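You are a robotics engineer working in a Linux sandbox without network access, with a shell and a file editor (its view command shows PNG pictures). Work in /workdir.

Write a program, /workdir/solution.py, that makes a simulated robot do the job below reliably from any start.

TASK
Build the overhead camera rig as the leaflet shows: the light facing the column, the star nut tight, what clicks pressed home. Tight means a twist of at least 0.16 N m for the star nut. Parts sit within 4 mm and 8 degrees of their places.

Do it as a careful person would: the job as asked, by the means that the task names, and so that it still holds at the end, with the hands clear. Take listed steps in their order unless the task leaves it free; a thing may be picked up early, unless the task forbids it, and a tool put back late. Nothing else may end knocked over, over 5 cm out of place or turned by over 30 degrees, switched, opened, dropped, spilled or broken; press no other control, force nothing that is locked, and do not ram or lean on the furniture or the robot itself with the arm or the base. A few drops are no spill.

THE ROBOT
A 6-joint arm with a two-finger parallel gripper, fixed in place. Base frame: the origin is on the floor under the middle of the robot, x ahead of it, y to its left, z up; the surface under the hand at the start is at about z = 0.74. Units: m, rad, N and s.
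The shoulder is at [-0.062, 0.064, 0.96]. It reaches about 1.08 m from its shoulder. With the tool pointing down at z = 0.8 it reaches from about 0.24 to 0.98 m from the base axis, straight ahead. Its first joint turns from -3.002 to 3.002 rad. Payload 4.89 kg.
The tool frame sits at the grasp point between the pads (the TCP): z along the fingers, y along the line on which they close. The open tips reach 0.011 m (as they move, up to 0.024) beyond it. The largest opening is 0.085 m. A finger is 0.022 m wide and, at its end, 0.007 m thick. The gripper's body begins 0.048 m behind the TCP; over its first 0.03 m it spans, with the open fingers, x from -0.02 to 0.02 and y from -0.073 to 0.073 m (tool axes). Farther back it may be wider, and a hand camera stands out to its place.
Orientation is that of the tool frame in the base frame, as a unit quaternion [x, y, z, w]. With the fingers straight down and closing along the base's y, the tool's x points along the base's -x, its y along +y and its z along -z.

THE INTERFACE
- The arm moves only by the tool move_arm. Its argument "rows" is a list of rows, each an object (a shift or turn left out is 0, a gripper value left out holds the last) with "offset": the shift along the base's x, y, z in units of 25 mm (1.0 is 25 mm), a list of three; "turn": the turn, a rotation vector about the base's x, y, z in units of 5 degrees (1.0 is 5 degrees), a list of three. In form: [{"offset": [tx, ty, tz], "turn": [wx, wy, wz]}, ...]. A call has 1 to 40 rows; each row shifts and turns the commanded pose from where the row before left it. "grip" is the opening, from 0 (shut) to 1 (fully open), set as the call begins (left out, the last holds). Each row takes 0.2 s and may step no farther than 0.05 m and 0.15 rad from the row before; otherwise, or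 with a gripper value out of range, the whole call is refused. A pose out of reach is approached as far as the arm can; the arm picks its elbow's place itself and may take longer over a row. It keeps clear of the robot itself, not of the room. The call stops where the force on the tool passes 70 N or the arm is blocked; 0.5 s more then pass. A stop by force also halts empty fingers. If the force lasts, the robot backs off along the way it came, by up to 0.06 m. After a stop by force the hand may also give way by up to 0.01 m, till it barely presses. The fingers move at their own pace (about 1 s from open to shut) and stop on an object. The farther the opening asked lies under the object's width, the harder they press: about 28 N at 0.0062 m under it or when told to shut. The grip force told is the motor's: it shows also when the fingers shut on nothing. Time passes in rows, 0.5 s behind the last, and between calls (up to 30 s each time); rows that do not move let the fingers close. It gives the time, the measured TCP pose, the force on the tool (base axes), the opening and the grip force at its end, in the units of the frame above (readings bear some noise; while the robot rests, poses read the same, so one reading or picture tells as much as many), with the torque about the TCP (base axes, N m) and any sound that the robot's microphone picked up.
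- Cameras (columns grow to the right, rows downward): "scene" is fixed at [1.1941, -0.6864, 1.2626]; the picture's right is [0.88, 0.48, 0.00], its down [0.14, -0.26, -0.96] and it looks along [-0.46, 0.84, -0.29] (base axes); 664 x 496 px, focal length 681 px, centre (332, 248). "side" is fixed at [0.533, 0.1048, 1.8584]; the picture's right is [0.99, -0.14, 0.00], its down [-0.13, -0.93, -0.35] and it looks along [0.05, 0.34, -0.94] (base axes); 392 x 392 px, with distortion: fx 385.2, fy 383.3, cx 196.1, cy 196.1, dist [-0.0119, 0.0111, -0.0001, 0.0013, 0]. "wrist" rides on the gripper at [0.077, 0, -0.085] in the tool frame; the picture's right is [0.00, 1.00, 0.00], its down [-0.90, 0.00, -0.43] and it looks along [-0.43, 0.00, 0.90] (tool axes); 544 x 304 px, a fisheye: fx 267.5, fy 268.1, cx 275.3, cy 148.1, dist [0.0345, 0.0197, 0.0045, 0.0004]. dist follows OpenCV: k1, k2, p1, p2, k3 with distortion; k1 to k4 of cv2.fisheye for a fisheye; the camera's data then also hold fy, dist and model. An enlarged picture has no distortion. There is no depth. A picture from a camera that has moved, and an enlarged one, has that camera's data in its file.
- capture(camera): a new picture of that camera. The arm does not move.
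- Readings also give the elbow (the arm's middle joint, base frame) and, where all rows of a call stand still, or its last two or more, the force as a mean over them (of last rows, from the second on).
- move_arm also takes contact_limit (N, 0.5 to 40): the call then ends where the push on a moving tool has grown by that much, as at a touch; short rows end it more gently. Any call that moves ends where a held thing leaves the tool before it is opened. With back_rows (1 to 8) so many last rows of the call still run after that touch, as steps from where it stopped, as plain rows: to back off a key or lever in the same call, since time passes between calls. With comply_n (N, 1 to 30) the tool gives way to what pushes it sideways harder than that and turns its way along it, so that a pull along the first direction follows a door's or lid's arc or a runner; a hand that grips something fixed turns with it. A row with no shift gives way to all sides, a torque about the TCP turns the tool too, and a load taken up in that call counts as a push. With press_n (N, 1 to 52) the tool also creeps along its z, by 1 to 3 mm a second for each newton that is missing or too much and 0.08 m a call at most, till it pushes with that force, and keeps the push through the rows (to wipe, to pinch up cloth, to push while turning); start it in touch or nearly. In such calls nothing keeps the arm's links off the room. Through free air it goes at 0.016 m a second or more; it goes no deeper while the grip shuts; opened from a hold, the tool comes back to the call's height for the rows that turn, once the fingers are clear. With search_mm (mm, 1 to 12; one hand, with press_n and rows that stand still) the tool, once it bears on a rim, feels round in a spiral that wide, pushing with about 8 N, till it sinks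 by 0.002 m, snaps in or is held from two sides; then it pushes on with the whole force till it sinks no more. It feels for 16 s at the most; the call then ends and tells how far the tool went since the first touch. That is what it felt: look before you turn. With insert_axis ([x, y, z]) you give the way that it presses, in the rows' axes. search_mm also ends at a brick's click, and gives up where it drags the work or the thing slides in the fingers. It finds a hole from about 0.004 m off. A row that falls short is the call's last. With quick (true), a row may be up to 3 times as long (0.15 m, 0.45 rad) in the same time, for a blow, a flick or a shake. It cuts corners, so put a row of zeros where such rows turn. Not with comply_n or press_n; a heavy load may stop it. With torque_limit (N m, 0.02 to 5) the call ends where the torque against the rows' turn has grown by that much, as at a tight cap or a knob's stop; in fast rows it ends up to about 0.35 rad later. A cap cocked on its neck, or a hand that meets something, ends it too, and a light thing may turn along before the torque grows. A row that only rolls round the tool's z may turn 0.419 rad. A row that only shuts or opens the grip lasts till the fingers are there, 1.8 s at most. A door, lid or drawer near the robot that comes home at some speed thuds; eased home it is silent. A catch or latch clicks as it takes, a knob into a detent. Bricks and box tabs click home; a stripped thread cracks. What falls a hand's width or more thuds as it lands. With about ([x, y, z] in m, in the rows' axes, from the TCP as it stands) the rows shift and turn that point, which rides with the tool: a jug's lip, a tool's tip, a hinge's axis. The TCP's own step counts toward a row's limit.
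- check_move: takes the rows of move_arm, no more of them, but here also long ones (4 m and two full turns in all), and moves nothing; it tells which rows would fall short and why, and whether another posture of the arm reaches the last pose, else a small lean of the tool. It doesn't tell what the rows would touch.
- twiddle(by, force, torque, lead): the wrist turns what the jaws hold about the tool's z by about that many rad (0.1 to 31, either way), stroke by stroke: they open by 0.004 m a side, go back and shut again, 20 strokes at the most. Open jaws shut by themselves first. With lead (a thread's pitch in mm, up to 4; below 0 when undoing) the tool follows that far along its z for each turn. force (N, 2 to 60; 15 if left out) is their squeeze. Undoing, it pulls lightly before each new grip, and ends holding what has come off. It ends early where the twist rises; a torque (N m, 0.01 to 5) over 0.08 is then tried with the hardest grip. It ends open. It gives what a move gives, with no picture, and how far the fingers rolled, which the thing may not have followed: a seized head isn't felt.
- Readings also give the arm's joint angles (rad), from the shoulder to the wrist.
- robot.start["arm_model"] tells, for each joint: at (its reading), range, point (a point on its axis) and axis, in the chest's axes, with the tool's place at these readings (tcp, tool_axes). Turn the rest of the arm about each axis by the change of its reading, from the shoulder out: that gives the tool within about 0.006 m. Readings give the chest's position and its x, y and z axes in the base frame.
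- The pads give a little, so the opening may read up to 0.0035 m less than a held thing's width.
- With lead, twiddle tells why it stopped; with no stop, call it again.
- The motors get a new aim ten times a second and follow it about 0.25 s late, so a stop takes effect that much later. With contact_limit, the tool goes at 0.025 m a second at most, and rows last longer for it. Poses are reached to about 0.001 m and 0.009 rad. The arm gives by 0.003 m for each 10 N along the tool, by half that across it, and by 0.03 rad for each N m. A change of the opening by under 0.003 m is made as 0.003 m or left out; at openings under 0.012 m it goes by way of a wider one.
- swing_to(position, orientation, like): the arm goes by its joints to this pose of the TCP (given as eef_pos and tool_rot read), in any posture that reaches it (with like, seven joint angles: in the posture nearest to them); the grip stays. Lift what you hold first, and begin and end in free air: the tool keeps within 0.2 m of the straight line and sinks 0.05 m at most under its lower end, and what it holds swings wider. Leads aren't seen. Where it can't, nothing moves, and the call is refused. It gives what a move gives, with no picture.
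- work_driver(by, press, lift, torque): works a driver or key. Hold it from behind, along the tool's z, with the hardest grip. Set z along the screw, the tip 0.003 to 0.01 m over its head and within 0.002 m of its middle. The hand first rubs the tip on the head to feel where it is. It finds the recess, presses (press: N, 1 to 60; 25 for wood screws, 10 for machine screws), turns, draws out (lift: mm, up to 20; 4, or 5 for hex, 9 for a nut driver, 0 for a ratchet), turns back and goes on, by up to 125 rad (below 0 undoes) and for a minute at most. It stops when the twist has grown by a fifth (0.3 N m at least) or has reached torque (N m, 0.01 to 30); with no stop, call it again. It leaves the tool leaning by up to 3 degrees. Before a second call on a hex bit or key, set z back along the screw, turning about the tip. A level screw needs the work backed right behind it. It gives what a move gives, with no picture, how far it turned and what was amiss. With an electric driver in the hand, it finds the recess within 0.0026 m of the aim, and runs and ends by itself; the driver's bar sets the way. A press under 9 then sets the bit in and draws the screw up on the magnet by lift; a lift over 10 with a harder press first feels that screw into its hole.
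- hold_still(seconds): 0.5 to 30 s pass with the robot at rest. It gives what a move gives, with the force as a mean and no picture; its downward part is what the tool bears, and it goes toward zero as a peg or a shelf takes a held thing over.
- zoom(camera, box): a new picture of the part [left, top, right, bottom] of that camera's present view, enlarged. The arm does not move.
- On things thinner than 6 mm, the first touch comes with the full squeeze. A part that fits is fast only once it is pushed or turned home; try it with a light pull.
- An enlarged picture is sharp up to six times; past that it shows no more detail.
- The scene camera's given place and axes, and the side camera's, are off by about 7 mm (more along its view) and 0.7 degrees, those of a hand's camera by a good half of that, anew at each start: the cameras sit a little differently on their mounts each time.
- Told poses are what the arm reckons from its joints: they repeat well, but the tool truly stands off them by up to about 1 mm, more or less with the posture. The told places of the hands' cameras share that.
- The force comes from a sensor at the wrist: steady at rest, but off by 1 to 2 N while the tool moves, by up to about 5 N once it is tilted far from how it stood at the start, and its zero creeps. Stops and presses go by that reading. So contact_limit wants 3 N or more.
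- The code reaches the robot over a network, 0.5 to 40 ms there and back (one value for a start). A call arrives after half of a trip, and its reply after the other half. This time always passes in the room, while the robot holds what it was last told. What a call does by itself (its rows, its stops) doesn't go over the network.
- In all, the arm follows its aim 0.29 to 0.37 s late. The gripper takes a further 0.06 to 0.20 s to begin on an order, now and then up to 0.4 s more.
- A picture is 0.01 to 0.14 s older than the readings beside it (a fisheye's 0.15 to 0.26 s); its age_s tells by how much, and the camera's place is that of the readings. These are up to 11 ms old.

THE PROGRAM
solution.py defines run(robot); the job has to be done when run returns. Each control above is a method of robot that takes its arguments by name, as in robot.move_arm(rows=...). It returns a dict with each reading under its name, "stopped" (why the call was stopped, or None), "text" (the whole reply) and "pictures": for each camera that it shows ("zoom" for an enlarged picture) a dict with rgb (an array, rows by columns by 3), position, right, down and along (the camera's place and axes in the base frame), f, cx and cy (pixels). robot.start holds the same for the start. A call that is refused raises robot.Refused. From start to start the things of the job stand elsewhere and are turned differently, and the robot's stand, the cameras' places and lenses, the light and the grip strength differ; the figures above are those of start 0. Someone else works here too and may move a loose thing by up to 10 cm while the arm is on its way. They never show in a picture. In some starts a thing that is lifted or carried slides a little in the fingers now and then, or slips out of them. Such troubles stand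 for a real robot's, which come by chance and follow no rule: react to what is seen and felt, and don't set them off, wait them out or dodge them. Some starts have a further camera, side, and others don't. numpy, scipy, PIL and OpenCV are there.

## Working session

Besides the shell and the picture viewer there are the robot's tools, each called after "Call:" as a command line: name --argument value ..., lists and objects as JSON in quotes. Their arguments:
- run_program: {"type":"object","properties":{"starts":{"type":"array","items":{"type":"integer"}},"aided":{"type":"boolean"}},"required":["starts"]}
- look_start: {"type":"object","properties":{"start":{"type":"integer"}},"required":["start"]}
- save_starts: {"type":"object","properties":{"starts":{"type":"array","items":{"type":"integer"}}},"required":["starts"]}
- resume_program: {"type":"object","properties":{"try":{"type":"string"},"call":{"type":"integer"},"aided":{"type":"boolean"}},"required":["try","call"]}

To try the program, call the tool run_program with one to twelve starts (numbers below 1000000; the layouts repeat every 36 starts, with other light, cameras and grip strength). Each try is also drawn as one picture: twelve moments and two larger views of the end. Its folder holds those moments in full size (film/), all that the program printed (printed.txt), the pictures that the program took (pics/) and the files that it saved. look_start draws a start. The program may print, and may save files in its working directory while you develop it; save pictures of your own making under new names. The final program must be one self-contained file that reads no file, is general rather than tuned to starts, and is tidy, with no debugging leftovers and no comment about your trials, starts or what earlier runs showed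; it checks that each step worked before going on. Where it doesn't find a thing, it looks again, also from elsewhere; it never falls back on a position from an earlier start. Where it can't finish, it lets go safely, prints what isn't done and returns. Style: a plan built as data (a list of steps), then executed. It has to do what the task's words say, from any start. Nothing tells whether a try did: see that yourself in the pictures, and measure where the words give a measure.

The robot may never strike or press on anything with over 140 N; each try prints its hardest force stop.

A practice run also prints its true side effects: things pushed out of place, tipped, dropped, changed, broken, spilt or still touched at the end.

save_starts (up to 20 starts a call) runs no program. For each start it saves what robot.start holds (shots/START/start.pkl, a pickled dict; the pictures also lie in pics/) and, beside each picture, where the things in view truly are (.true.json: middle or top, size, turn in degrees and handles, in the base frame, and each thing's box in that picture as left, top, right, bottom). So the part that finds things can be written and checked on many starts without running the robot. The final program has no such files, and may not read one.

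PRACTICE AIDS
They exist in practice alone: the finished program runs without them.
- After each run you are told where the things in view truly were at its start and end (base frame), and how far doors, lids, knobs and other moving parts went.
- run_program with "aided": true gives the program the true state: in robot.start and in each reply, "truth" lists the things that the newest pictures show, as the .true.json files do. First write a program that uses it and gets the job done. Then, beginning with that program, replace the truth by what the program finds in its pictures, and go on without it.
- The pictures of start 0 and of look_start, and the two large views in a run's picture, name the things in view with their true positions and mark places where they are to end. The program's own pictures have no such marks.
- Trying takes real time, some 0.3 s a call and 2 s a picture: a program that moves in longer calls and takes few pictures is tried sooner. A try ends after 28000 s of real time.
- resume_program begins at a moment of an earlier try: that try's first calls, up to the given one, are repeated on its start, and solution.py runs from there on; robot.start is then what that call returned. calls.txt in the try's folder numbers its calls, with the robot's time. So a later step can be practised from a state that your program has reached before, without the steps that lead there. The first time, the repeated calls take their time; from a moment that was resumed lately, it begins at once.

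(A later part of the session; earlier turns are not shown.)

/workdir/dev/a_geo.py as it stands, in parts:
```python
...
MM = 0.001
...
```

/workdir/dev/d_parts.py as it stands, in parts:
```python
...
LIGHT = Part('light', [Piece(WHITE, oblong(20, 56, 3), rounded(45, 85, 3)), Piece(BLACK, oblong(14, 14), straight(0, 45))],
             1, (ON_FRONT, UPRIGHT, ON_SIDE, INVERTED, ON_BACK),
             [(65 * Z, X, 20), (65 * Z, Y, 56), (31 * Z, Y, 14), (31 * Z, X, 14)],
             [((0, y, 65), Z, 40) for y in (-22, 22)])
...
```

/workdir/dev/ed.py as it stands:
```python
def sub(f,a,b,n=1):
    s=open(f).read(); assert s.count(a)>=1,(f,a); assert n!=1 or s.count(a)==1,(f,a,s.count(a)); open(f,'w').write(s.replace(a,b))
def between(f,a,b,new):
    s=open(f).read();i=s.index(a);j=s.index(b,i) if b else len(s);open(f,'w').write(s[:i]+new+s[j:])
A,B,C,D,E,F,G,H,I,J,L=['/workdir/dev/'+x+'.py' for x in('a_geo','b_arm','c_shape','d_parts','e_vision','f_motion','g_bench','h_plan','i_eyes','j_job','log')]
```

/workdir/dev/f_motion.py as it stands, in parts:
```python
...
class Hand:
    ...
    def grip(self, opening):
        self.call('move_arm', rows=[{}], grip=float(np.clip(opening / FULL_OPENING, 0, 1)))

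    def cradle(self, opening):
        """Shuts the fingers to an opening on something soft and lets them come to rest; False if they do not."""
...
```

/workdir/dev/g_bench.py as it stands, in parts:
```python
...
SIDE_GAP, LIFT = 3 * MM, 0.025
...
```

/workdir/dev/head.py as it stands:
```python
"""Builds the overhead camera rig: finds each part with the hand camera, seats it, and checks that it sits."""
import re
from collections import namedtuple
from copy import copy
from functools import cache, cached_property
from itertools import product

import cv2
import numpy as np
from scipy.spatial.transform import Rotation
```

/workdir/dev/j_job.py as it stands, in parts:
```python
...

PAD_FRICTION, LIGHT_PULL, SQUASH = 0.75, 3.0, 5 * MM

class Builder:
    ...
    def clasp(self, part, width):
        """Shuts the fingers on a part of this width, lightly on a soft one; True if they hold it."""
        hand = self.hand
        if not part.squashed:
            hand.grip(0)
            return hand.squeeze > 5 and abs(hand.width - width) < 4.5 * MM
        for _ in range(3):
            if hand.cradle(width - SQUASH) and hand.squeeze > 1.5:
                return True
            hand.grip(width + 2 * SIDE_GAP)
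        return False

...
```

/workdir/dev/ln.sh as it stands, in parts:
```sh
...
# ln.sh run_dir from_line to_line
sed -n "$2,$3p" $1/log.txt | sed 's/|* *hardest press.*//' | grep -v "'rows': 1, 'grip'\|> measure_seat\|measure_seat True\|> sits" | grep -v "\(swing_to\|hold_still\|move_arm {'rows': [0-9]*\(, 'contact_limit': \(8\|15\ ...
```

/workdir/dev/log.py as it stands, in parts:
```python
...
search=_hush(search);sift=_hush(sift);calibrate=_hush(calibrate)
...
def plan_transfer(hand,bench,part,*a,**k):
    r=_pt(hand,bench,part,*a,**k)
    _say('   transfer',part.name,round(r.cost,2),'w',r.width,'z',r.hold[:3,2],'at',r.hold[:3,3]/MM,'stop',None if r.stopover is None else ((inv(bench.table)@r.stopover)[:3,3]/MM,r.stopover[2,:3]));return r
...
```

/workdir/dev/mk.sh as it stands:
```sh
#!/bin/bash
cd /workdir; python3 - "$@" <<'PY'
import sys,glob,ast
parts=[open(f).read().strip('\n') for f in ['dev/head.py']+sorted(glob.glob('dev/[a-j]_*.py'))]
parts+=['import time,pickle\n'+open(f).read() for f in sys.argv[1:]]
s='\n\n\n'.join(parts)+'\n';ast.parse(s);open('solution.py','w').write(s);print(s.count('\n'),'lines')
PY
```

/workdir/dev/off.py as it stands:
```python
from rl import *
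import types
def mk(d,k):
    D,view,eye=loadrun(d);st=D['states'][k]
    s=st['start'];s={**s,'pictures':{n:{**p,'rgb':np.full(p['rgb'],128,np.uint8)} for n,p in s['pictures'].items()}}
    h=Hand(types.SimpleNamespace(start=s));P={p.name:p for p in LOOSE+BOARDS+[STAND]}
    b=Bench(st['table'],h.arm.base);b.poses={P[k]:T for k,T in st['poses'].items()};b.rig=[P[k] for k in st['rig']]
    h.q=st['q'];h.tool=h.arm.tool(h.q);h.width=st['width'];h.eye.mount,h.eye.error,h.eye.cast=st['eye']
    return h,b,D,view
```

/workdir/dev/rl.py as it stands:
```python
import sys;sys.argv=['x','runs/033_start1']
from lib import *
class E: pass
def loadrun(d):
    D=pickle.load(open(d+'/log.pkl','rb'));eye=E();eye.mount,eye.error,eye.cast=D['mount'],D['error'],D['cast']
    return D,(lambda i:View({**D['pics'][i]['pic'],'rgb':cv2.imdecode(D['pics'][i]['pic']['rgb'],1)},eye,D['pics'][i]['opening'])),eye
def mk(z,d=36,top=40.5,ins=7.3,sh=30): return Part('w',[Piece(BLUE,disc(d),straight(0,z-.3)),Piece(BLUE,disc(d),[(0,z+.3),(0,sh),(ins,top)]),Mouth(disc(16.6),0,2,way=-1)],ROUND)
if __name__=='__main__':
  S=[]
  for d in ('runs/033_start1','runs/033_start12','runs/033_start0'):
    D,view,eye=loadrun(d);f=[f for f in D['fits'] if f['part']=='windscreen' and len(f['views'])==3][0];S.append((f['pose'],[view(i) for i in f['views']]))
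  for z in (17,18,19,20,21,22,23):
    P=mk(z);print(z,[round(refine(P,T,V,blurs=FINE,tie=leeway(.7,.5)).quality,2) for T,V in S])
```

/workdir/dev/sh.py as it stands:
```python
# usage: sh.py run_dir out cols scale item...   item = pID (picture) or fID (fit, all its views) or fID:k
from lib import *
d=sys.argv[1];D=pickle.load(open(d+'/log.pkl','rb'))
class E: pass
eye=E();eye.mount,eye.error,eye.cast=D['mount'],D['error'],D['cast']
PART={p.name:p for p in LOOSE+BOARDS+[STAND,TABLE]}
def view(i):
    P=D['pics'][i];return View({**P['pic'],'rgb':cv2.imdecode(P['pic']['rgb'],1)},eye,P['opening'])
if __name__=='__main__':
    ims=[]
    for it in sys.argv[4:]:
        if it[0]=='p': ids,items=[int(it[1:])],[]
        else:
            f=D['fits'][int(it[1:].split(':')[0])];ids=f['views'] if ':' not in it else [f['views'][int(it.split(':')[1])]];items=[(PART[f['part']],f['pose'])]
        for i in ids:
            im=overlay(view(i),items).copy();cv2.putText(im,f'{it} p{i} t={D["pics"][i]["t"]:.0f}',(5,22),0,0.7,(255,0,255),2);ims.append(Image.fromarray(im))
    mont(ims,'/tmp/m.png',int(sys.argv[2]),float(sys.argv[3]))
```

```bash
cd /workdir; awk '/^1365.9/{p=1} /> advance light/{p=0} p' runs/049_start21/log.txt | grep  "contact_limit\|grip\|height\|Setback\|^[0-9. ]*>\|heard\|fit .* windscreen" | cut -c1-165 | sed 's/move_arm//; s/stopped in row/row/; s/the force on the tool.*/F!/' | tail -62; cat dev/ws.py; python3 dev/sh.py runs/049_start21 4 0.6 p113 p115 p131 p133
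```

```text
1417.7    #804  {'rows': 6, 'contact_limit': 5} [ 624.9  394.8 1017.9] F [-0.8  0.7  0.6] M [-0.04, -0.1, 0.04] w 0.0304 6.7  
1418.8   fit 155 windscreen [150] q=0.28 n=79 moved [ 0. -0.  0.] [ 0.  0. -0.] at [ 628.15  392.47 1007.04] tilt 1.4
1420.6    #807  {'rows': 6, 'contact_limit': 5} [ 625.1  395.1 1017.6] F [-0.5  0.1  1. ] M [-0.05, -0.07, 0.03] w 0.0304 6.4 row 4: the force on 
1421.7   fit 156 windscreen [151] q=0.28 n=79 moved [ 0. -0.  0.] [ 0.  0. -0.] at [ 628.35  392.64 1006.69] tilt 1.5
1423.7    #810  {'rows': 6, 'contact_limit': 5} [ 625.1  395.3 1017.5] F [-0.4 -0.2  1.1] M [-0.07, -0.01, 0.02] w 0.0304 6.1 row 5: the force on 
1424.7   fit 157 windscreen [152] q=0.27 n=79 moved [ 0. -0.  0.] [ 0.  0. -0.] at [ 628.36  392.9  1006.72] tilt 1.6
1426.7    #813  {'rows': 6, 'contact_limit': 5} [ 625.1  395.3 1017.5] F [-1.1 -0.5  0.9] M [-0.07, -0.1, 0.03] w 0.0304 6.5 row 5: the force on t
1427.7   fit 158 windscreen [153] q=0.28 n=80 moved [ 0. -0.  0.] [ 0.  0. -0.] at [ 628.47  393.21 1006.52] tilt 1.6
1429.7    #816  {'rows': 6, 'contact_limit': 5} [ 625.   395.6 1017.5] F [-0.8 -0.3  1.2] M [-0.07, -0.07, 0.02] w 0.0304 6.4 row 5: the force on 
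1430.7   fit 159 windscreen [154] q=0.28 n=79 moved [ 0. -0.  0.] [ 0.  0. -0.] at [ 628.37  393.22 1006.62] tilt 1.5
1432.7    #819  {'rows': 6, 'contact_limit': 5} [ 625.   395.7 1017.5] F [-1.6 -0.5  1. ] M [-0.03, -0.18, 0.05] w 0.0304 6.4 row 5: the force on 
1433.7   fit 160 windscreen [155] q=0.28 n=80 moved [ 0. -0.  0.] [ 0.  0. -0.] at [ 628.31  393.24 1006.61] tilt 1.6
1435.7    #822  {'rows': 6, 'contact_limit': 5} [ 624.9  395.7 1017.5] F [-1.  -0.4  1.3] M [-0.03, -0.11, 0.02] w 0.0304 6.8 row 5: the force on 
1436.7   fit 161 windscreen [156] q=0.28 n=80 moved [ 0. -0.  0.] [ 0.  0. -0.] at [ 628.28  393.25 1006.65] tilt 1.5
1438.7    #825  {'rows': 6, 'contact_limit': 5} [ 624.9  395.7 1017.5] F [-1.2 -0.7  0.7] M [-0.01, -0.14, 0.04] w 0.0304 7.0 row 5: the force on 
1439.7   fit 162 windscreen [157] q=0.28 n=79 moved [ 0. -0.  0.] [ 0.  0. -0.] at [ 628.19  393.32 1006.62] tilt 1.5
1441.7    #828  {'rows': 6, 'contact_limit': 5} [ 624.8  395.7 1017.5] F [-1.1 -0.5  1. ] M [-0.04, -0.11, 0.04] w 0.0304 7.0 row 5: the force on 
1442.7   fit 163 windscreen [158] q=0.28 n=80 moved [ 0. -0.  0.] [ 0.  0. -0.] at [ 628.18  393.37 1006.66] tilt 1.5
1444.4 ! Setback in slip_on the windscreen did not find its way in
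1444.4 ! Setback in advance the windscreen did not find its way in
1445.4 > set_down  #832
1446.8    #833  {'rows': 2, 'contact_limit': 8} [ 626.8  394.6 1040.4] F [-1.   0.6 -1.1] M [-0.07, -0.13, 0.01] w 0.0304 6.2  
1455.5   fit 164 windscreen [159] q=0.27 n=79 moved [-0. -0.  0.] [ 0. -0.  0.] at [759.69 278.52 792.97] tilt 0.4
1460.2    #840  {'rows': 15, 'contact_limit': 3} [760.4 282.6 778. ] F [-0.4  0.1  0.2] M [0.01, -0.05, 0.06] w 0.0304 6.0 row 13: the force on th
1461.5    #841  {'rows': 1, 'grip': 0.588} [760.4 282.6 778. ] F [-0.1  0.1 -0.2] M [0.0, 0.01, 0.05] w 0.0499 0.0  
1463.1 > look_around  #842
1468.0    #844  {'rows': 1, 'grip': 1.0} [ 734.8  147.2 1099.8] F [0.4 0.4 0. ] M [-0.04, 0.08, 0.02] w 0.0848 0.0  
1498.7 > identify  #865
1498.7   fit 166 windscreen [160, 161, 162, 163, 164, 165, 166] q=0.00 n=192 moved [-1.35  1.46 -0.49] [ 0.38  0.19 -0.22] at [625.33 394.27 989.28] tilt 1.2
1498.7 > advance windscreen #865
1498.7 > measure_seat windscreen #865
1518.0 > locate windscreen #871
1530.4   fit 169 windscreen [169, 170] q=0.51 n=283 moved [-1.43  0.57 -3.09] [-5.62 -3.57 -2.19] at [759.04 278.65 766.65] tilt 0.2
1530.4   fit 170 windscreen [169, 170] q=0.48 n=281 moved [-0.13  0.05  0.18] [ 0.02  0.04 -0.88] at [758.91 278.71 766.81] tilt 0.2
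1530.4 > take windscreen #878
1533.0    #879  {'rows': 1, 'grip': 0.588} [756.6 292.4 830.2] F [-0.3  0.4 -0.3] M [-0.05, -0.01, 0.05] w 0.0499 0.0  
1536.1   fit 171 windscreen [169, 170, 171] q=0.49 n=418 moved [0.02 0.46 0.01] [-0.1   0.01 -0.03] at [758.94 279.17 766.83] tilt 0.2
1536.1   fit 172 windscreen [171] q=0.47 n=137 moved [-0.1   0.    0.13] [-0.16  0.15  0.37] at [758.84 279.17 766.96] tilt 0.2
1539.7    #884  {'rows': 10, 'contact_limit': 6} [759.  279.2 779.5] F [0.3 0.4 0.5] M [-0.04, 0.08, 0.03] w 0.0499 0.1  
1541.8    #885  {'rows': 1, 'grip': 0.365} [759.  279.2 779. ] F [-0.1  0.2  0.2] M [0.0, 0.01, 0.05] w 0.0324 1.9 row 1: the held thing left the 
1544.9   fit 173 windscreen [172] q=0.35 n=61 moved [ 0.  0. -0.] [-0.  0. -0.] at [759.31 279.41 767.19] tilt 1.3
1547.2    #890  {'rows': 6, 'contact_limit': 15} [758.9 279.2 803.6] F [-0.4  0.5 -0.1] M [-0.04, -0.04, 0.0] w 0.0329 2.3  
1548.2   fit 174 windscreen [173] q=0.33 n=88 moved [0. 0. 0.] [-0.  0.  0.] at [759.15 279.4  792.48] tilt 0.6
1548.2 > line_up windscreen #892
1556.1    #895  {'rows': 3, 'contact_limit': 8} [ 628.2  392.4 1031.7] F [0.4 0.1 0.5] M [0.0, 0.08, 0.03] w 0.0329 2.7  
1557.1   fit 175 windscreen [174] q=0.37 n=88 moved [0. 0. 0.] [-0.  0. -0.] at [ 628.    392.24 1020.  ] tilt 1.3
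1559.2 > slip_on windscreen #899
1561.0    #900  {'rows': 6, 'contact_limit': 5} [ 627.7  392.6 1018.4] F [-0.5  0.5  0.6] M [-0.04, -0.04, 0.03] w 0.0329 2.5  
1562.1   fit 177 windscreen [175] q=0.36 n=87 moved [ 0.  0. -0.] [-0.  0. -0.] at [ 627.44  392.42 1007.46] tilt 2.2
1564.4    #903  {'rows': 6, 'contact_limit': 5} [ 627.7  392.7 1012. ] F [0.3 0.6 0.2] M [-0.07, 0.06, 0.02] w 0.0329 2.7  
1565.4   fit 178 windscreen [176] q=0.35 n=88 moved [0. 0. 0.] [-0.  0. -0.] at [ 627.64  392.71 1001.12] tilt 1.7
1567.7    #906  {'rows': 6, 'contact_limit': 5} [ 627.7  392.6 1005.4] F [0.2 0.4 0.4] M [-0.07, 0.06, 0.03] w 0.0329 2.5  
1568.8   fit 179 windscreen [177] q=0.36 n=87 moved [0. 0. 0.] [-0.  0.  0.] at [627.7  392.56 994.49] tilt 1.8
1568.8    height 3.6 0 0
1570.5    #909  {'rows': 1, 'grip': 0.588} [ 627.6  392.6 1005.5] F [-0.2  0.6  0.4] M [-0.06, 0.0, 0.04] w 0.0499 0.1  
1571.9 > tamp windscreen #910
1573.3    #911  {'rows': 1, 'grip': 0.0} [ 628.2  393.9 1053.2] F [-0.3 -0.1  0.1] M [0.04, -0.01, 0.01] w 0.0 25.3  
1579.3    #913  {'rows': 15, 'contact_limit': 4} [ 628.2  393.3 1037.6] F [0.1 0.5 2.3] M [-0.04, 0.03, 0.03] w 0.0 25.9 row 15: the force on the 
1580.7    #914  {'rows': 4, 'press_n': 6.0} [ 628.2  393.3 1036.2] F [0.4 1.7 4.6] M [-0.02, 0.03, 0.04] w 0.0 23.8  heard: snap
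1586.2    #917  {'rows': 1, 'grip': 1.0} [ 628.   393.3 1061.8] F [ 0.  -0.1  0.4] M [0.04, 0.01, 0.01] w 0.0852 0.1  
1594.2 > sits windscreen #923
1594.2   fit 181 windscreen [178, 179] q=0.56 n=328 moved [ 0.43 -0.5  -0.15] [ 0.26 -0.43  0.88] at [627.75 391.89 990.6 ] tilt 1.2
import sys,re
for d in sys.argv[1:]:
    try: L=open(d+'/log.txt').read().split('\n')
    except: continue
    on=False;out=[]
    for l in L:
        m=re.search(r'> (\w+) (.*?) ?#',l)
        if m and m.group(1) in('take',): 
            on='windscreen' in l
            if on: out.append('\n   take')
        if m and on and m.group(1) in('line_up','lower','set_down','tamp'): out.append(m.group(1)[:4])
        if m and m.group(1) in('sits','tamp'): on=False
        if on:
            m=re.search(r'load (\S+) N moved \[(.*?)\] \[(.*?)\]',l)
            if m:
                a=[float(x) for x in m.group(2).split()];r=[float(x) for x in m.group(3).split()]
                out.append(f'({a[0]:.1f},{a[1]:.1f},{a[2]:.1f};{r[1]:.0f})')
            m=re.search(r'height (\S+) (\S+)',l)
            if m: out.append('h'+m.group(1)+' c'+m.group(2))
            m=re.search(r"'grip': 0\.3\d+.* w (\S+) (\S+)",l)
            if m: out.append(f'w{float(m.group(1))*1000:.1f}/{m.group(2)}')
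    print(d[5:],' '.join(out).replace('\n   ','',1))
```

View /tmp/m.png

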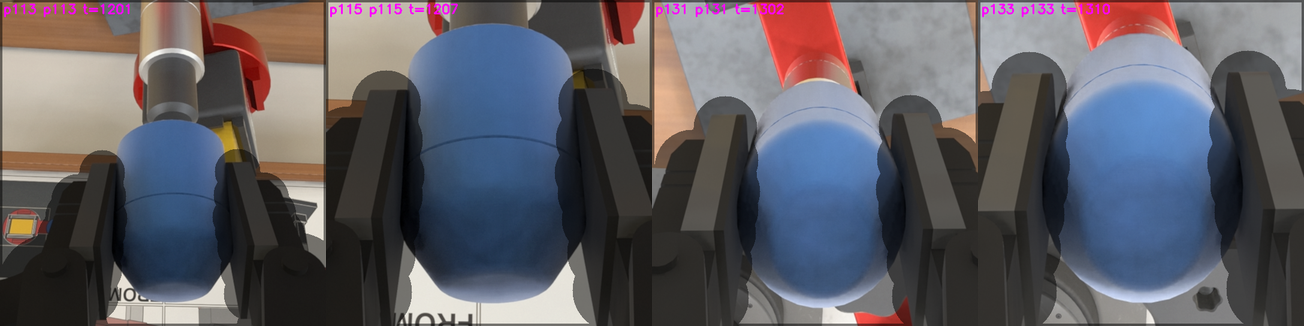

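```bash
cd /workdir; cat > dev/ws2.py <<'EOF'
import sys,re
rows=[]
for d in sys.argv[1:]:
    try: L=open(d+'/log.txt').read().split('\n')
    except: continue
    on=False
    for i,l in enumerate(L):
        if '> slip_on' in l: on=True;w=[];n=0
        if on:
            m=re.search(r"'contact_limit': 5.* w (\S+) (\S+)",l)
            if m: w.append((float(m.group(1))*1000,float(m.group(2))));n+=1
            m=re.search(r'height (\S+) (\S+)',l)
            if m or 'Setback in slip_on' in l: rows.append((w[0][0],w[0][1],n,m.group(1) if m else 'FAIL '+l[-28:],d[5:]));on=False
for r in sorted(rows): print(*r)
EOF
python3 dev/ws2.py runs/04[3-9]*
```

```text
30.4 6.0 9 FAIL reen did not find its way in 045_start44
30.4 6.6 9 14.9 046_start45
30.4 6.7 9 FAIL reen did not find its way in 049_start21
30.700000000000003 5.6 9 FAIL reen did not find its way in 048_start79
30.700000000000003 6.2 9 FAIL reen did not find its way in 049_start21
31.2 4.8 8 15.3 048_start79
31.6 4.0 4 0.4 045_start44
31.6 4.9 9 FAIL reen did not find its way in 049_start21
31.7 3.7 3 3.8 047_start54
31.9 2.8 3 1.4 044_start45
31.9 3.0 3 1.0 044_start45
31.9 3.1 3 0.7 044_start45
31.9 3.2 4 1.4 047_start73
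31.9 3.4 3 -0.4 044_start45
31.9 4.0 5 2.7 044_start45
32.0 3.0 4 6.9 048_start74
32.0 3.3 3 3.1 048_start76
32.0 3.3 5 1.3 045_start38
32.0 3.4 6 12.4 049_start25
32.0 3.6 4 1.7 048_start77
32.0 3.8 4 2.7 047_start55
32.0 3.9 3 3.4 047_start53
32.099999999999994 2.9 3 2.8 047_start40
32.300000000000004 2.4 3 3.6 049_start22
32.300000000000004 2.6 4 0.3 045_start41
32.300000000000004 2.7 3 3.4 048_start78
32.300000000000004 3.2 3 3.7 047_start51
32.4 2.6 3 3.8 048_start80
32.4 2.7 3 3.8 049_start24
32.4 3.0 3 4.0 048_start81
32.4 3.3 3 3.9 049_start20
32.4 3.3 4 0.5 047_start84
32.4 3.6 4 0.4 045_start50
32.5 2.2 4 0.3 045_start47
32.5 2.7 4 -0.4 045_start43
32.7 1.7 4 0.1 045_start39
32.800000000000004 2.4 3 2.8 049_start23
32.800000000000004 2.5 4 0.9 045_start46
32.800000000000004 2.5 4 1.4 048_start75
32.9 2.5 3 3.6 049_start21
```

```bash
cd /workdir/dev; python3 - <<'EOF'
from ed import *
sub(J,'''        for _ in range(3):
            if hand.cradle(width - SQUASH) and hand.squeeze > 1.5:
                return True
            hand.grip(width + 2 * SIDE_GAP)
''','''        aim = width - SQUASH
        for most in (3.8, 3.8, 4.2, 5, np.inf):  # a harder squeeze narrows the foam's hole
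            if hand.cradle(aim) and 1.5 < hand.squeeze < most:
                return True
            aim += np.clip(hand.squeeze - 2.7, -2, 2) * 0.3 * MM
            hand.grip(width + 2 * SIDE_GAP)
''')
sub(J,"0.75, 3.0, 5 * MM","0.75, 3.0, 4.8 * MM")
EOF
cd ..; awk '/> advance battery/{p=1} /> advance microphone/{p=0} p' runs/049_start23/log.txt | grep  "heard\|height\|Setback\|^[0-9. ]*>" | cut -c1-190 | sed 's/move_arm//; s/stopped in row/row/; s/the force on the tool.*/F!/' | tail -42; awk '/> screw/{p=1} /> advance counter/{p=0} p' runs/049_start22/log.txt | grep  "heard\|height\|Setback\|^[0-9. ]*>" | cut -c1-190 | sed 's/move_arm//; s/stopped in row/row/; s/the force on the tool.*/F!/' | tail -42
```

```text
 927.2 > advance battery #490
 927.2 > measure_seat battery #490
 937.0 > locate battery #496
 949.4 > take battery #503
 965.3 ! Setback in advance the hand was stopped: row 6: the held thing left the tool; the commanded pose is now the measured one
 966.3 > look_around  #514
1009.6 > identify  #540
1009.6 > advance battery #540
1009.6 > measure_seat battery #540
1036.1 > locate battery #548
1049.5 > take battery #555
1069.9 > line_up battery #566
1081.1 > lower battery #573
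1084.0    height -1.4 0 0
1084.0 > press battery #574
1088.5    #577  {'rows': 4, 'press_n': 14.0} [660.2 371.2 998.5] F [ 4.3 -4.1 10.4] M [0.07, -0.11, -0.01] w 0.042 28.7  heard: pop
1089.9    #578  {'rows': 4, 'press_n': 18.0} [660.3 371.7 998.3] F [ 6.2 -6.5 15.2] M [0.02, -0.19, 0.02] w 0.042 28.6  heard: snap
1093.7    height -0.0 0 1
1107.2 > sits battery #589
1107.2 > secure  #589
1119.5 > sits star nut #596
1119.5 > take star nut #596
1147.6 > tamp battery #613
1167.8    #624  {'rows': 4, 'press_n': 30.0} [ 664.6  375.5 1005.4] F [  6.3 -10.7  25.3] M [-0.29, -0.18, 0.05] w 0.0 19.4  heard: snap, pop
1169.2    #625  {'rows': 4, 'press_n': 34.0} [ 664.3  376.3 1006.3] F [  6.3 -10.7  31.4] M [-0.18, -0.08, 0.05] w 0.0 19.0  heard: snap
1182.8 > sits battery #634
 501.6 > screw star nut #269
 648.5    #311  {'rows': 1} [616.9 523.6 969.4] F [0.6 0.5 0.4] M [-0.16, 0.12, 0.03] w 0.0328 39.9  heard: pop
 650.1    #313  {'rows': 1} [616.8 523.6 969.4] F [0.9 0.3 0.1] M [-0.07, 0.12, 0.26] w 0.0328 40.2  heard: snap
 651.7    #315  {'rows': 1} [616.7 523.6 969.4] F [ 0.1  0.3 -0.1] M [-0.07, 0.05, -0.04] w 0.0328 40.1  heard: pop
 653.3 > secure  #316
 661.4 > press star nut #322
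 669.9    #328  {'rows': 4, 'press_n': 26.0} [616.8 523.8 968.7] F [-7.2 -4.6 25.8] M [-0.13, 0.37, -0.15] w 0.0328 40.0  heard: snap
 672.0    height -0.0 0 2
 680.5    #335  {'rows': 4} [616.4 524.1 971.4] F [ 0.1  0.4 -4.2] M [-0.11, -0.12, -0.02] w 0.0328 39.7  heard: pop
 681.3 > press star nut #336
 686.9    #340  {'rows': 4, 'press_n': 18.0} [617.  524.  968.7] F [-2.3 -4.  18.2] M [-0.17, 0.22, 0.0] w 0.0328 39.7  heard: snap
 689.1    height 0.1 0 3
 695.5    #345  {'rows': 4} [617.4 523.6 968.7] F [ 0.4  0.4 -2.9] M [-0.22, -0.15, -0.03] w 0.0328 39.3  heard: pop
 697.1 > press star nut #347
 709.1    height -0.0 -1 4
 711.5 > tamp star nut #357
 746.5 > sits star nut #379
 746.5 > take star nut #379
 766.4 > press star nut #393
 772.0    #397  {'rows': 4, 'press_n': 18.0} [617.3 524.  970. ] F [-3.3 -2.3 13.6] M [-0.1, 0.2, 0.0] w 0.0328 39.8  heard: snap
 774.2    height -0.0 0 4
 779.2    #401  {'rows': 4} [617.1 522.8 971.1] F [0.3 0.6 1.9] M [-0.11, 0.07, -0.01] w 0.0328 39.8  heard: pop
 787.8 > press star nut #408
 793.4    #412  {'rows': 4, 'press_n': 18.0} [617.1 523.8 969.8] F [-1.4 -0.6 14.3] M [-0.16, 0.27, -0.02] w 0.0328 39.7  heard: snap
 795.6    height -0.0 0 5
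 814.3 > sits star nut #426
```

```bash
cd /workdir; dev/mk.sh dev/log.py; awk 'length>130' dev/[a-j]_*.py | head; cat > /tmp/a.py <<'EOF'
import sys;sys.path.insert(0,'/workdir/dev')
from off import *
for k in (2,12):
    h,b,D,view=mk('runs/049_start22',k)
    for aside in (False,True):
        t=time.time();r=plan_transfer(h,b,LIGHT,aside);print(k,aside,r.cost,r.width,r.hold[:3,2],r.hold[:3,3]/MM,time.time()-t)
EOF
python3 /tmp/a.py
```

```text
2546 lines
2 False 7.709087270383226 0.04 [-0.87 -0.5   0.  ] [14.12 30.15 65.  ] 5.262552738189697
2 True 7.709087270383226 0.04 [-0.87 -0.5   0.  ] [14.12 30.15 65.  ] 7.98173189163208
12 False 8.545186791605808 0.04 [-0.87 -0.5   0.  ] [14.12 30.15 65.  ] 4.095533847808838
12 True 8.545186791605808 0.04 [-0.87 -0.5   0.  ] [14.12 30.15 65.  ] 7.517647981643677
```

Call:
run_program --starts '[22,58,57,82,83,85,86,87]'

```text
start 22: the program ran to its end; ended at 1595 s after 859 calls; force stops 0; side effects: none; picture: runs/050_start22/film.png
truly, at the start (base frame, m): slate stand middle [0.605, 0.473, 0.762], turned -137.0 degrees; red boom middle [0.253, 0.683, 0.775], turned -18.0 degrees; counterweight middle [0.48, 0.627, 0.762], turned -146.0 degrees; small camera middle [0.75, 0.27, 0.779], turned -6.0 degrees; black column middle [0.419, 0.766, 0.806], turned -45.0 degrees; silver column middle [0.489, 0.695, 0.798], turned -45.0 degrees; star nut middle [0.501, 0.786, 0.75], turned 102.0 degrees; battery pack middle [0.778, 0.445, 0.751], turned 28.0 degrees; microphone middle [0.954, 0.195, 0.759], turned 148.0 degrees; foam windscreen middle [0.864, 0.287, 0.768], turned -142.0 degrees; video light middle [0.993, 0.305, 0.753], turned 42.0 degrees; leaflet middle [0.735, 0.573,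 1.05], turned -45.0 degrees; column board middle [0.397, 0.674, 0.748], turned -45.0 degrees
truly, at the end (base frame, m): slate stand middle [0.556, 0.451, 0.762], turned -130.0 degrees; red boom middle [0.595, 0.497, 0.945], turned -131.0 degrees; counterweight middle [0.659, 0.572, 0.948], turned -94.0 degrees; small camera middle [0.539, 0.432, 0.937], turned 50.0 degrees; black column middle [0.617, 0.523, 0.816], turned -40.0 degrees; silver column middle [0.617, 0.523, 0.904], turned -41.0 degrees; star nut middle [0.617, 0.523, 0.949], turned 118.0 degrees; battery pack middle [0.538, 0.432, 0.974], turned 50.0 degrees; microphone middle [0.579, 0.479, 0.961], turned -40.0 degrees; foam windscreen middle [0.579, 0.478, 0.992], turned -97.0 degrees; video light middle [0.536, 0.343, 0.801], turned -130.0 degrees; leaflet middle [0.735, 0.573, 1.05], turned -45.0 degrees
setback: the light did not find its way in
setback: the light has slid in the fingers
cpu 175

start 58: the program ran to its end; ended at 1281 s after 686 calls; force stops 0; side effects: none; picture: runs/050_start58/film.png
truly, at the start (base frame, m): slate stand middle [0.605, 0.473, 0.762], turned -137.0 degrees; red boom middle [0.253, 0.683, 0.775], turned -18.0 degrees; counterweight middle [0.48, 0.627, 0.762], turned -146.0 degrees; small camera middle [0.75, 0.27, 0.779], turned -6.0 degrees; black column middle [0.419, 0.766, 0.806], turned -45.0 degrees; silver column middle [0.489, 0.695, 0.798], turned -45.0 degrees; star nut middle [0.501, 0.786, 0.75], turned 102.0 degrees; battery pack middle [0.778, 0.445, 0.751], turned 28.0 degrees; microphone middle [0.954, 0.195, 0.759], turned 148.0 degrees; foam windscreen middle [0.864, 0.287, 0.768], turned -142.0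 degrees; video light middle [0.993, 0.305, 0.753], turned 42.0 degrees; gas cartridge middle [-0.042, 0.759, 0.774], turned -45.0 degrees; cartridge rest middle [-0.04, 0.762, 0.748], turned -45.0 degrees; column board middle [0.397, 0.674, 0.748], turned -45.0 degrees; gas knob middle [-0.159, 0.643, 0.75], turned -45.0 degrees; flame plate middle [-0.216, 0.699, 0.746], turned -45.0 degrees
truly, at the end (base frame, m): slate stand middle [0.587, 0.415, 0.762], turned -137.0 degrees; red boom middle [0.632, 0.456, 0.945], turned -136.0 degrees; counterweight middle [0.703, 0.525, 0.948], turned 131.0 degrees; small camera middle [0.571, 0.396, 0.937], turned 44.0 degrees; black column middle [0.656, 0.48, 0.816], turned -45.0 degrees; silver column middle [0.656, 0.48, 0.904], turned -45.0 degrees; star nut middle [0.656, 0.48, 0.949], turned 113.0 degrees; battery pack middle [0.57, 0.395, 0.974], turned 44.0 degrees; microphone middle [0.615, 0.439, 0.961], turned -42.0 degrees; foam windscreen middle [0.614, 0.439, 0.992], turned -132.0 degrees; video light middle [0.556, 0.31, 0.801], turned -136.0 degrees; leaflet middle [0.735, 0.573, 1.05], turned -45.0 degrees
cpu 164

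start 57: the program ran to its end; ended at 1399 s after 755 calls; force stops 0; side effects: none; picture: runs/050_start57/film.png
truly, at the start (base frame, m): slate stand middle [0.644, 0.455, 0.762], turned 55.0 degrees; red boom middle [0.312, 0.748, 0.772], turned 42.0 degrees; counterweight middle [0.566, 0.641, 0.762], turned -146.0 degrees; small camera middle [0.768, 0.206, 0.779], turned -82.0 degrees; black column middle [0.461, 0.762, 0.806], turned -46.0 degrees; silver column middle [0.531, 0.69, 0.798], turned -46.0 degrees; star nut middle [0.528, 0.739, 0.758], turned -165.0 degrees; battery pack middle [0.856, 0.247, 0.759], turned -119.0 degrees; microphone middle [0.934, 0.224, 0.759], turned -69.0 degrees; foam windscreen middle [0.982, 0.315, 0.76], turned 45.0 degrees; video light middle [0.745, 0.131, 0.752], turned -135.0 degrees; gas cartridge middle [-0.042, 0.759, 0.774], turned -45.0 degrees; cartridge rest middle [-0.04, 0.762, 0.748], turned -45.0 degrees; column board middle [0.439, 0.67, 0.748], turned -46.0 degrees
truly, at the end (base frame, m): slate stand middle [0.645, 0.424, 0.762], turned 62.0 degrees; red boom middle [0.616, 0.371, 0.945], turned 62.0 degrees; counterweight middle [0.57, 0.284, 0.948], turned -120.0 degrees; small camera middle [0.656, 0.447, 0.937], turned -118.0 degrees; black column middle [0.6, 0.34, 0.816], turned -118.0 degrees; silver column middle [0.6, 0.34, 0.904], turned -118.0 degrees; star nut middle [0.6, 0.34, 0.949], turned -170.0 degrees; battery pack middle [0.657, 0.448, 0.974], turned -118.0 degrees; microphone middle [0.627, 0.392, 0.961], turned -44.0 degrees; foam windscreen middle [0.628, 0.392, 0.992], turned 66.0 degrees; video light middle [0.641, 0.534, 0.801], turned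 62.0 degrees; leaflet middle [0.735, 0.573, 1.05], turned -45.0 degrees; camera board middle [0.832, 0.246, 0.748], turned -45.0 degrees
cpu 162

start 82: the program ran to its end; ended at 1744 s after 962 calls; force stops 0; side effects: none; picture: runs/050_start82/film.png
truly, at the start (base frame, m): slate stand middle [0.591, 0.403, 0.762], turned -41.0 degrees; red boom middle [0.32, 0.524, 0.775], turned -47.0 degrees; counterweight middle [0.411, 0.382, 0.754], turned 56.0 degrees; small camera middle [0.498, 0.284, 0.771], turned -4.0 degrees; black column middle [0.354, 0.695, 0.806], turned -45.0 degrees; silver column middle [0.425, 0.625, 0.798], turned -45.0 degrees; star nut middle [0.371, 0.765, 0.75], turned 67.0 degrees; battery pack middle [0.879, 0.264, 0.751], turned 45.0 degrees; microphone middle [0.673, 0.154, 0.759], turned -68.0 degrees; foam windscreen middle [0.951, 0.213, 0.76], turned -20.0 degrees; video light middle [0.837, 0.103, 0.76], turned -45.0 degrees; column board middle [0.333, 0.603, 0.748], turned -45.0 degrees; leaflet middle [0.664, 0.503, 1.05], turned -45.0 degrees
truly, at the end (base frame, m): slate stand middle [0.557, 0.381, 0.762], turned -53.0 degrees; red boom middle [0.52, 0.43, 0.945], turned -53.0 degrees; counterweight middle [0.461, 0.509, 0.948], turned 66.0 degrees; small camera middle [0.571, 0.361, 0.937], turned 126.0 degrees; black column middle [0.499, 0.457, 0.816], turned -53.0 degrees; silver column middle [0.499, 0.457, 0.904], turned -53.0 degrees; star nut middle [0.499, 0.457, 0.949], turned 14.0 degrees; battery pack middle [0.572, 0.361, 0.975], turned 126.0 degrees; microphone middle [0.534, 0.41, 0.961], turned 170.0 degrees; foam windscreen middle [0.535, 0.41, 0.992], turned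 11.0 degrees; video light middle [0.658, 0.339, 0.801], turned -53.0 degrees; leaflet middle [0.664, 0.503, 1.05], turned -45.0 degrees; column board middle [0.333, 0.603, 0.748], turned -45.0 degrees
setback: the black column has left the fingers
cpu 200

start 83: the program ran to its end; ended at 1369 s after 711 calls; force stops 0; side effects: none; picture: runs/050_start83/film.png
truly, at the start (base frame, m): slate stand middle [0.598, 0.477, 0.762], turned -53.0 degrees; red boom middle [0.269, 0.605, 0.775], turned -33.0 degrees; counterweight middle [0.277, 0.756, 0.762], turned -93.0 degrees; small camera middle [0.519, 0.332, 0.771], turned 23.0 degrees; black column middle [0.372, 0.771, 0.806], turned -45.0 degrees; silver column middle [0.443, 0.7, 0.798], turned -45.0 degrees; star nut middle [0.397, 0.471, 0.75], turned 163.0 degrees; battery pack middle [0.844, 0.132, 0.756], turned -14.0 degrees; microphone middle [0.876, 0.359, 0.751], turned 145.0 degrees; foam windscreen middle [0.785, 0.083, 0.765], turned 121.0 degrees; video light middle [0.59, 0.242, 0.759], turned 133.0 degrees; camera board middle [0.759, 0.241, 0.748], turned -47.0 degrees; leaflet middle [0.664, 0.573, 1.05], turned -45.0 degrees
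truly, at the end (base frame, m): slate stand middle [0.589, 0.469, 0.762], turned -58.0 degrees; red boom middle [0.556, 0.52, 0.945], turned -59.0 degrees; counterweight middle [0.504, 0.604, 0.948], turned -79.0 degrees; small camera middle [0.6, 0.447, 0.937], turned -58.0 degrees; black column middle [0.538, 0.549, 0.816], turned -58.0 degrees; silver column middle [0.538, 0.549, 0.904], turned -59.0 degrees; star nut middle [0.538, 0.549, 0.949], turned -173.0 degrees; battery pack middle [0.6, 0.446, 0.975], turned -58.0 degrees; microphone middle [0.568, 0.499, 0.961], turned -118.0 degrees; foam windscreen middle [0.568, 0.499, 0.992], turned 157.0 degrees; video light middle [0.686, 0.418, 0.8], turned -57.0 degrees; camera board middle [0.759, 0.241, 0.748], turned -47.0 degrees; lemon oil bottle middle [0.909, -0.128, 0.806], turned -45.0 degrees; chilli oil bottle middle [0.969, -0.068, 0.806], turned -45.0 degrees; dome nut middle [0.849, -0.188, 0.758], turned -45.0 degrees
cpu 142

start 85: the program ran to its end; ended at 1385 s after 737 calls; force stops 0; side effects: none; picture: runs/050_start85/film.png
truly, at the start (base frame, m): slate stand middle [0.607, 0.371, 0.762], turned 126.0 degrees; red boom middle [0.323, 0.544, 0.775], turned -55.0 degrees; counterweight middle [0.44, 0.572, 0.762], turned 157.0 degrees; small camera middle [1.019, 0.117, 0.771], turned 46.0 degrees; black column middle [0.427, 0.689, 0.806], turned -44.0 degrees; silver column middle [0.498, 0.619, 0.798], turned -44.0 degrees; star nut middle [0.489, 0.719, 0.75], turned -164.0 degrees; battery pack middle [0.876, 0.236, 0.759], turned -97.0 degrees; microphone middle [0.717, 0.172, 0.759], turned 140.0 degrees; foam windscreen middle [0.835, 0.171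, 0.768], turned 16.0 degrees; video light middle [0.729, 0.225, 0.758], turned -151.0 degrees; column board middle [0.407, 0.597, 0.748], turned -44.0 degrees; gas cartridge middle [-0.042, 0.689, 0.774], turned -45.0 degrees
truly, at the end (base frame, m): slate stand middle [0.606, 0.37, 0.762], turned 126.0 degrees; red boom middle [0.642, 0.321, 0.945], turned 126.0 degrees; counterweight middle [0.7, 0.241, 0.948], turned 161.0 degrees; small camera middle [0.591, 0.39, 0.937], turned 126.0 degrees; black column middle [0.662, 0.293, 0.816], turned -54.0 degrees; silver column middle [0.662, 0.293, 0.904], turned -54.0 degrees; star nut middle [0.662, 0.293, 0.949], turned 74.0 degrees; battery pack middle [0.591, 0.39, 0.974], turned -54.0 degrees; microphone middle [0.627, 0.34, 0.961], turned -122.0 degrees; foam windscreen middle [0.627, 0.341, 0.992], turned 41.0 degrees; video light middle [0.508, 0.415, 0.801], turned 126.0 degrees; leaflet middle [0.735, 0.503, 1.05], turned -45.0 degrees; column board middle [0.407, 0.597, 0.748], turned -44.0 degrees
cpu 156

start 86: the program ran to its end; ended at 1418 s after 754 calls; force stops 0; side effects: none; picture: runs/050_start86/film.png
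truly, at the start (base frame, m): slate stand middle [0.593, 0.491, 0.762], turned -47.0 degrees; red boom middle [0.323, 0.875, 0.772], turned 31.0 degrees; counterweight middle [0.518, 0.67, 0.761], turned 88.0 degrees; small camera middle [0.742, 0.57, 0.771], turned -11.0 degrees; black column middle [0.437, 0.84, 0.806], turned -49.0 degrees; silver column middle [0.503, 0.765, 0.798], turned -49.0 degrees; star nut middle [0.372, 0.63, 0.758], turned -131.0 degrees; battery pack middle [0.94, 0.369, 0.759], turned -24.0 degrees; microphone middle [0.803, 0.205, 0.759], turned 6.0 degrees; foam windscreen middle [0.826, 0.37, 0.768], turned 167.0 degrees; video light middle [0.915, 0.229, 0.755], turned -45.0 degrees; leaflet middle [0.735, 0.644, 1.05], turned -45.0 degrees; camera board middle [0.828, 0.318, 0.748], turned -45.0 degrees
truly, at the end (base frame, m): slate stand middle [0.593, 0.491, 0.762], turned -46.0 degrees; red boom middle [0.551, 0.535, 0.945], turned -46.0 degrees; counterweight middle [0.482, 0.606, 0.948], turned 103.0 degrees; small camera middle [0.609, 0.473, 0.937], turned -45.0 degrees; black column middle [0.527, 0.559, 0.816], turned -136.0 degrees; silver column middle [0.527, 0.559, 0.904], turned -46.0 degrees; star nut middle [0.527, 0.559, 0.949], turned -100.0 degrees; battery pack middle [0.61, 0.472, 0.975], turned -45.0 degrees; microphone middle [0.567, 0.517, 0.961], turned -154.0 degrees; foam windscreen middle [0.568, 0.517, 0.992], turned -166.0 degrees; video light middle [0.698, 0.46, 0.801], turned -46.0 degrees; camera board middle [0.828, 0.318, 0.748], turned -45.0 degrees; leaflet middle [0.735, 0.644, 1.05], turned -45.0 degrees
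setback: the light has left the fingers
cpu 182

start 87: the program ran to its end; ended at 1252 s after 682 calls; force stops 0; side effects: none; picture: runs/050_start87/film.png
truly, at the start (base frame, m): slate stand middle [0.59, 0.5, 0.762], turned -39.0 degrees; red boom middle [0.268, 0.696, 0.775], turned -67.0 degrees; counterweight middle [0.411, 0.464, 0.754], turned -154.0 degrees; small camera middle [0.657, 0.331, 0.768], turned 51.0 degrees; black column middle [0.38, 0.783, 0.806], turned -44.0 degrees; silver column middle [0.452, 0.714, 0.798], turned -44.0 degrees; star nut middle [0.468, 0.399, 0.75], turned 113.0 degrees; battery pack middle [0.761, 0.102, 0.759], turned 24.0 degrees; microphone middle [0.526, 0.346, 0.751], turned 77.0 degrees; foam windscreen middle [0.824, 0.385, 0.76], turned 26.0 degrees; video light middle [0.964, 0.226, 0.753], turned -28.0 degrees; camera board middle [0.758, 0.223, 0.748], turned -43.0 degrees
truly, at the end (base frame, m): slate stand middle [0.58, 0.455, 0.762], turned -57.0 degrees; red boom middle [0.547, 0.506, 0.944], turned -57.0 degrees; counterweight middle [0.493, 0.589, 0.948], turned -154.0 degrees; small camera middle [0.593, 0.434, 0.937], turned -57.0 degrees; black column middle [0.528, 0.535, 0.816], turned -57.0 degrees; silver column middle [0.528, 0.535, 0.903], turned -57.0 degrees; star nut middle [0.528, 0.535, 0.949], turned -168.0 degrees; battery pack middle [0.594, 0.434, 0.974], turned 122.0 degrees; microphone middle [0.56, 0.486, 0.961], turned -49.0 degrees; foam windscreen middle [0.56, 0.485, 0.992], turned 42.0 degrees; video light middle [0.678, 0.405, 0.801], turned -57.0 degrees; leaflet middle [0.664, 0.574, 1.05], turned -45.0 degrees; camera board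 middle [0.758, 0.223, 0.748], turned -43.0 degrees
cpu 145
```

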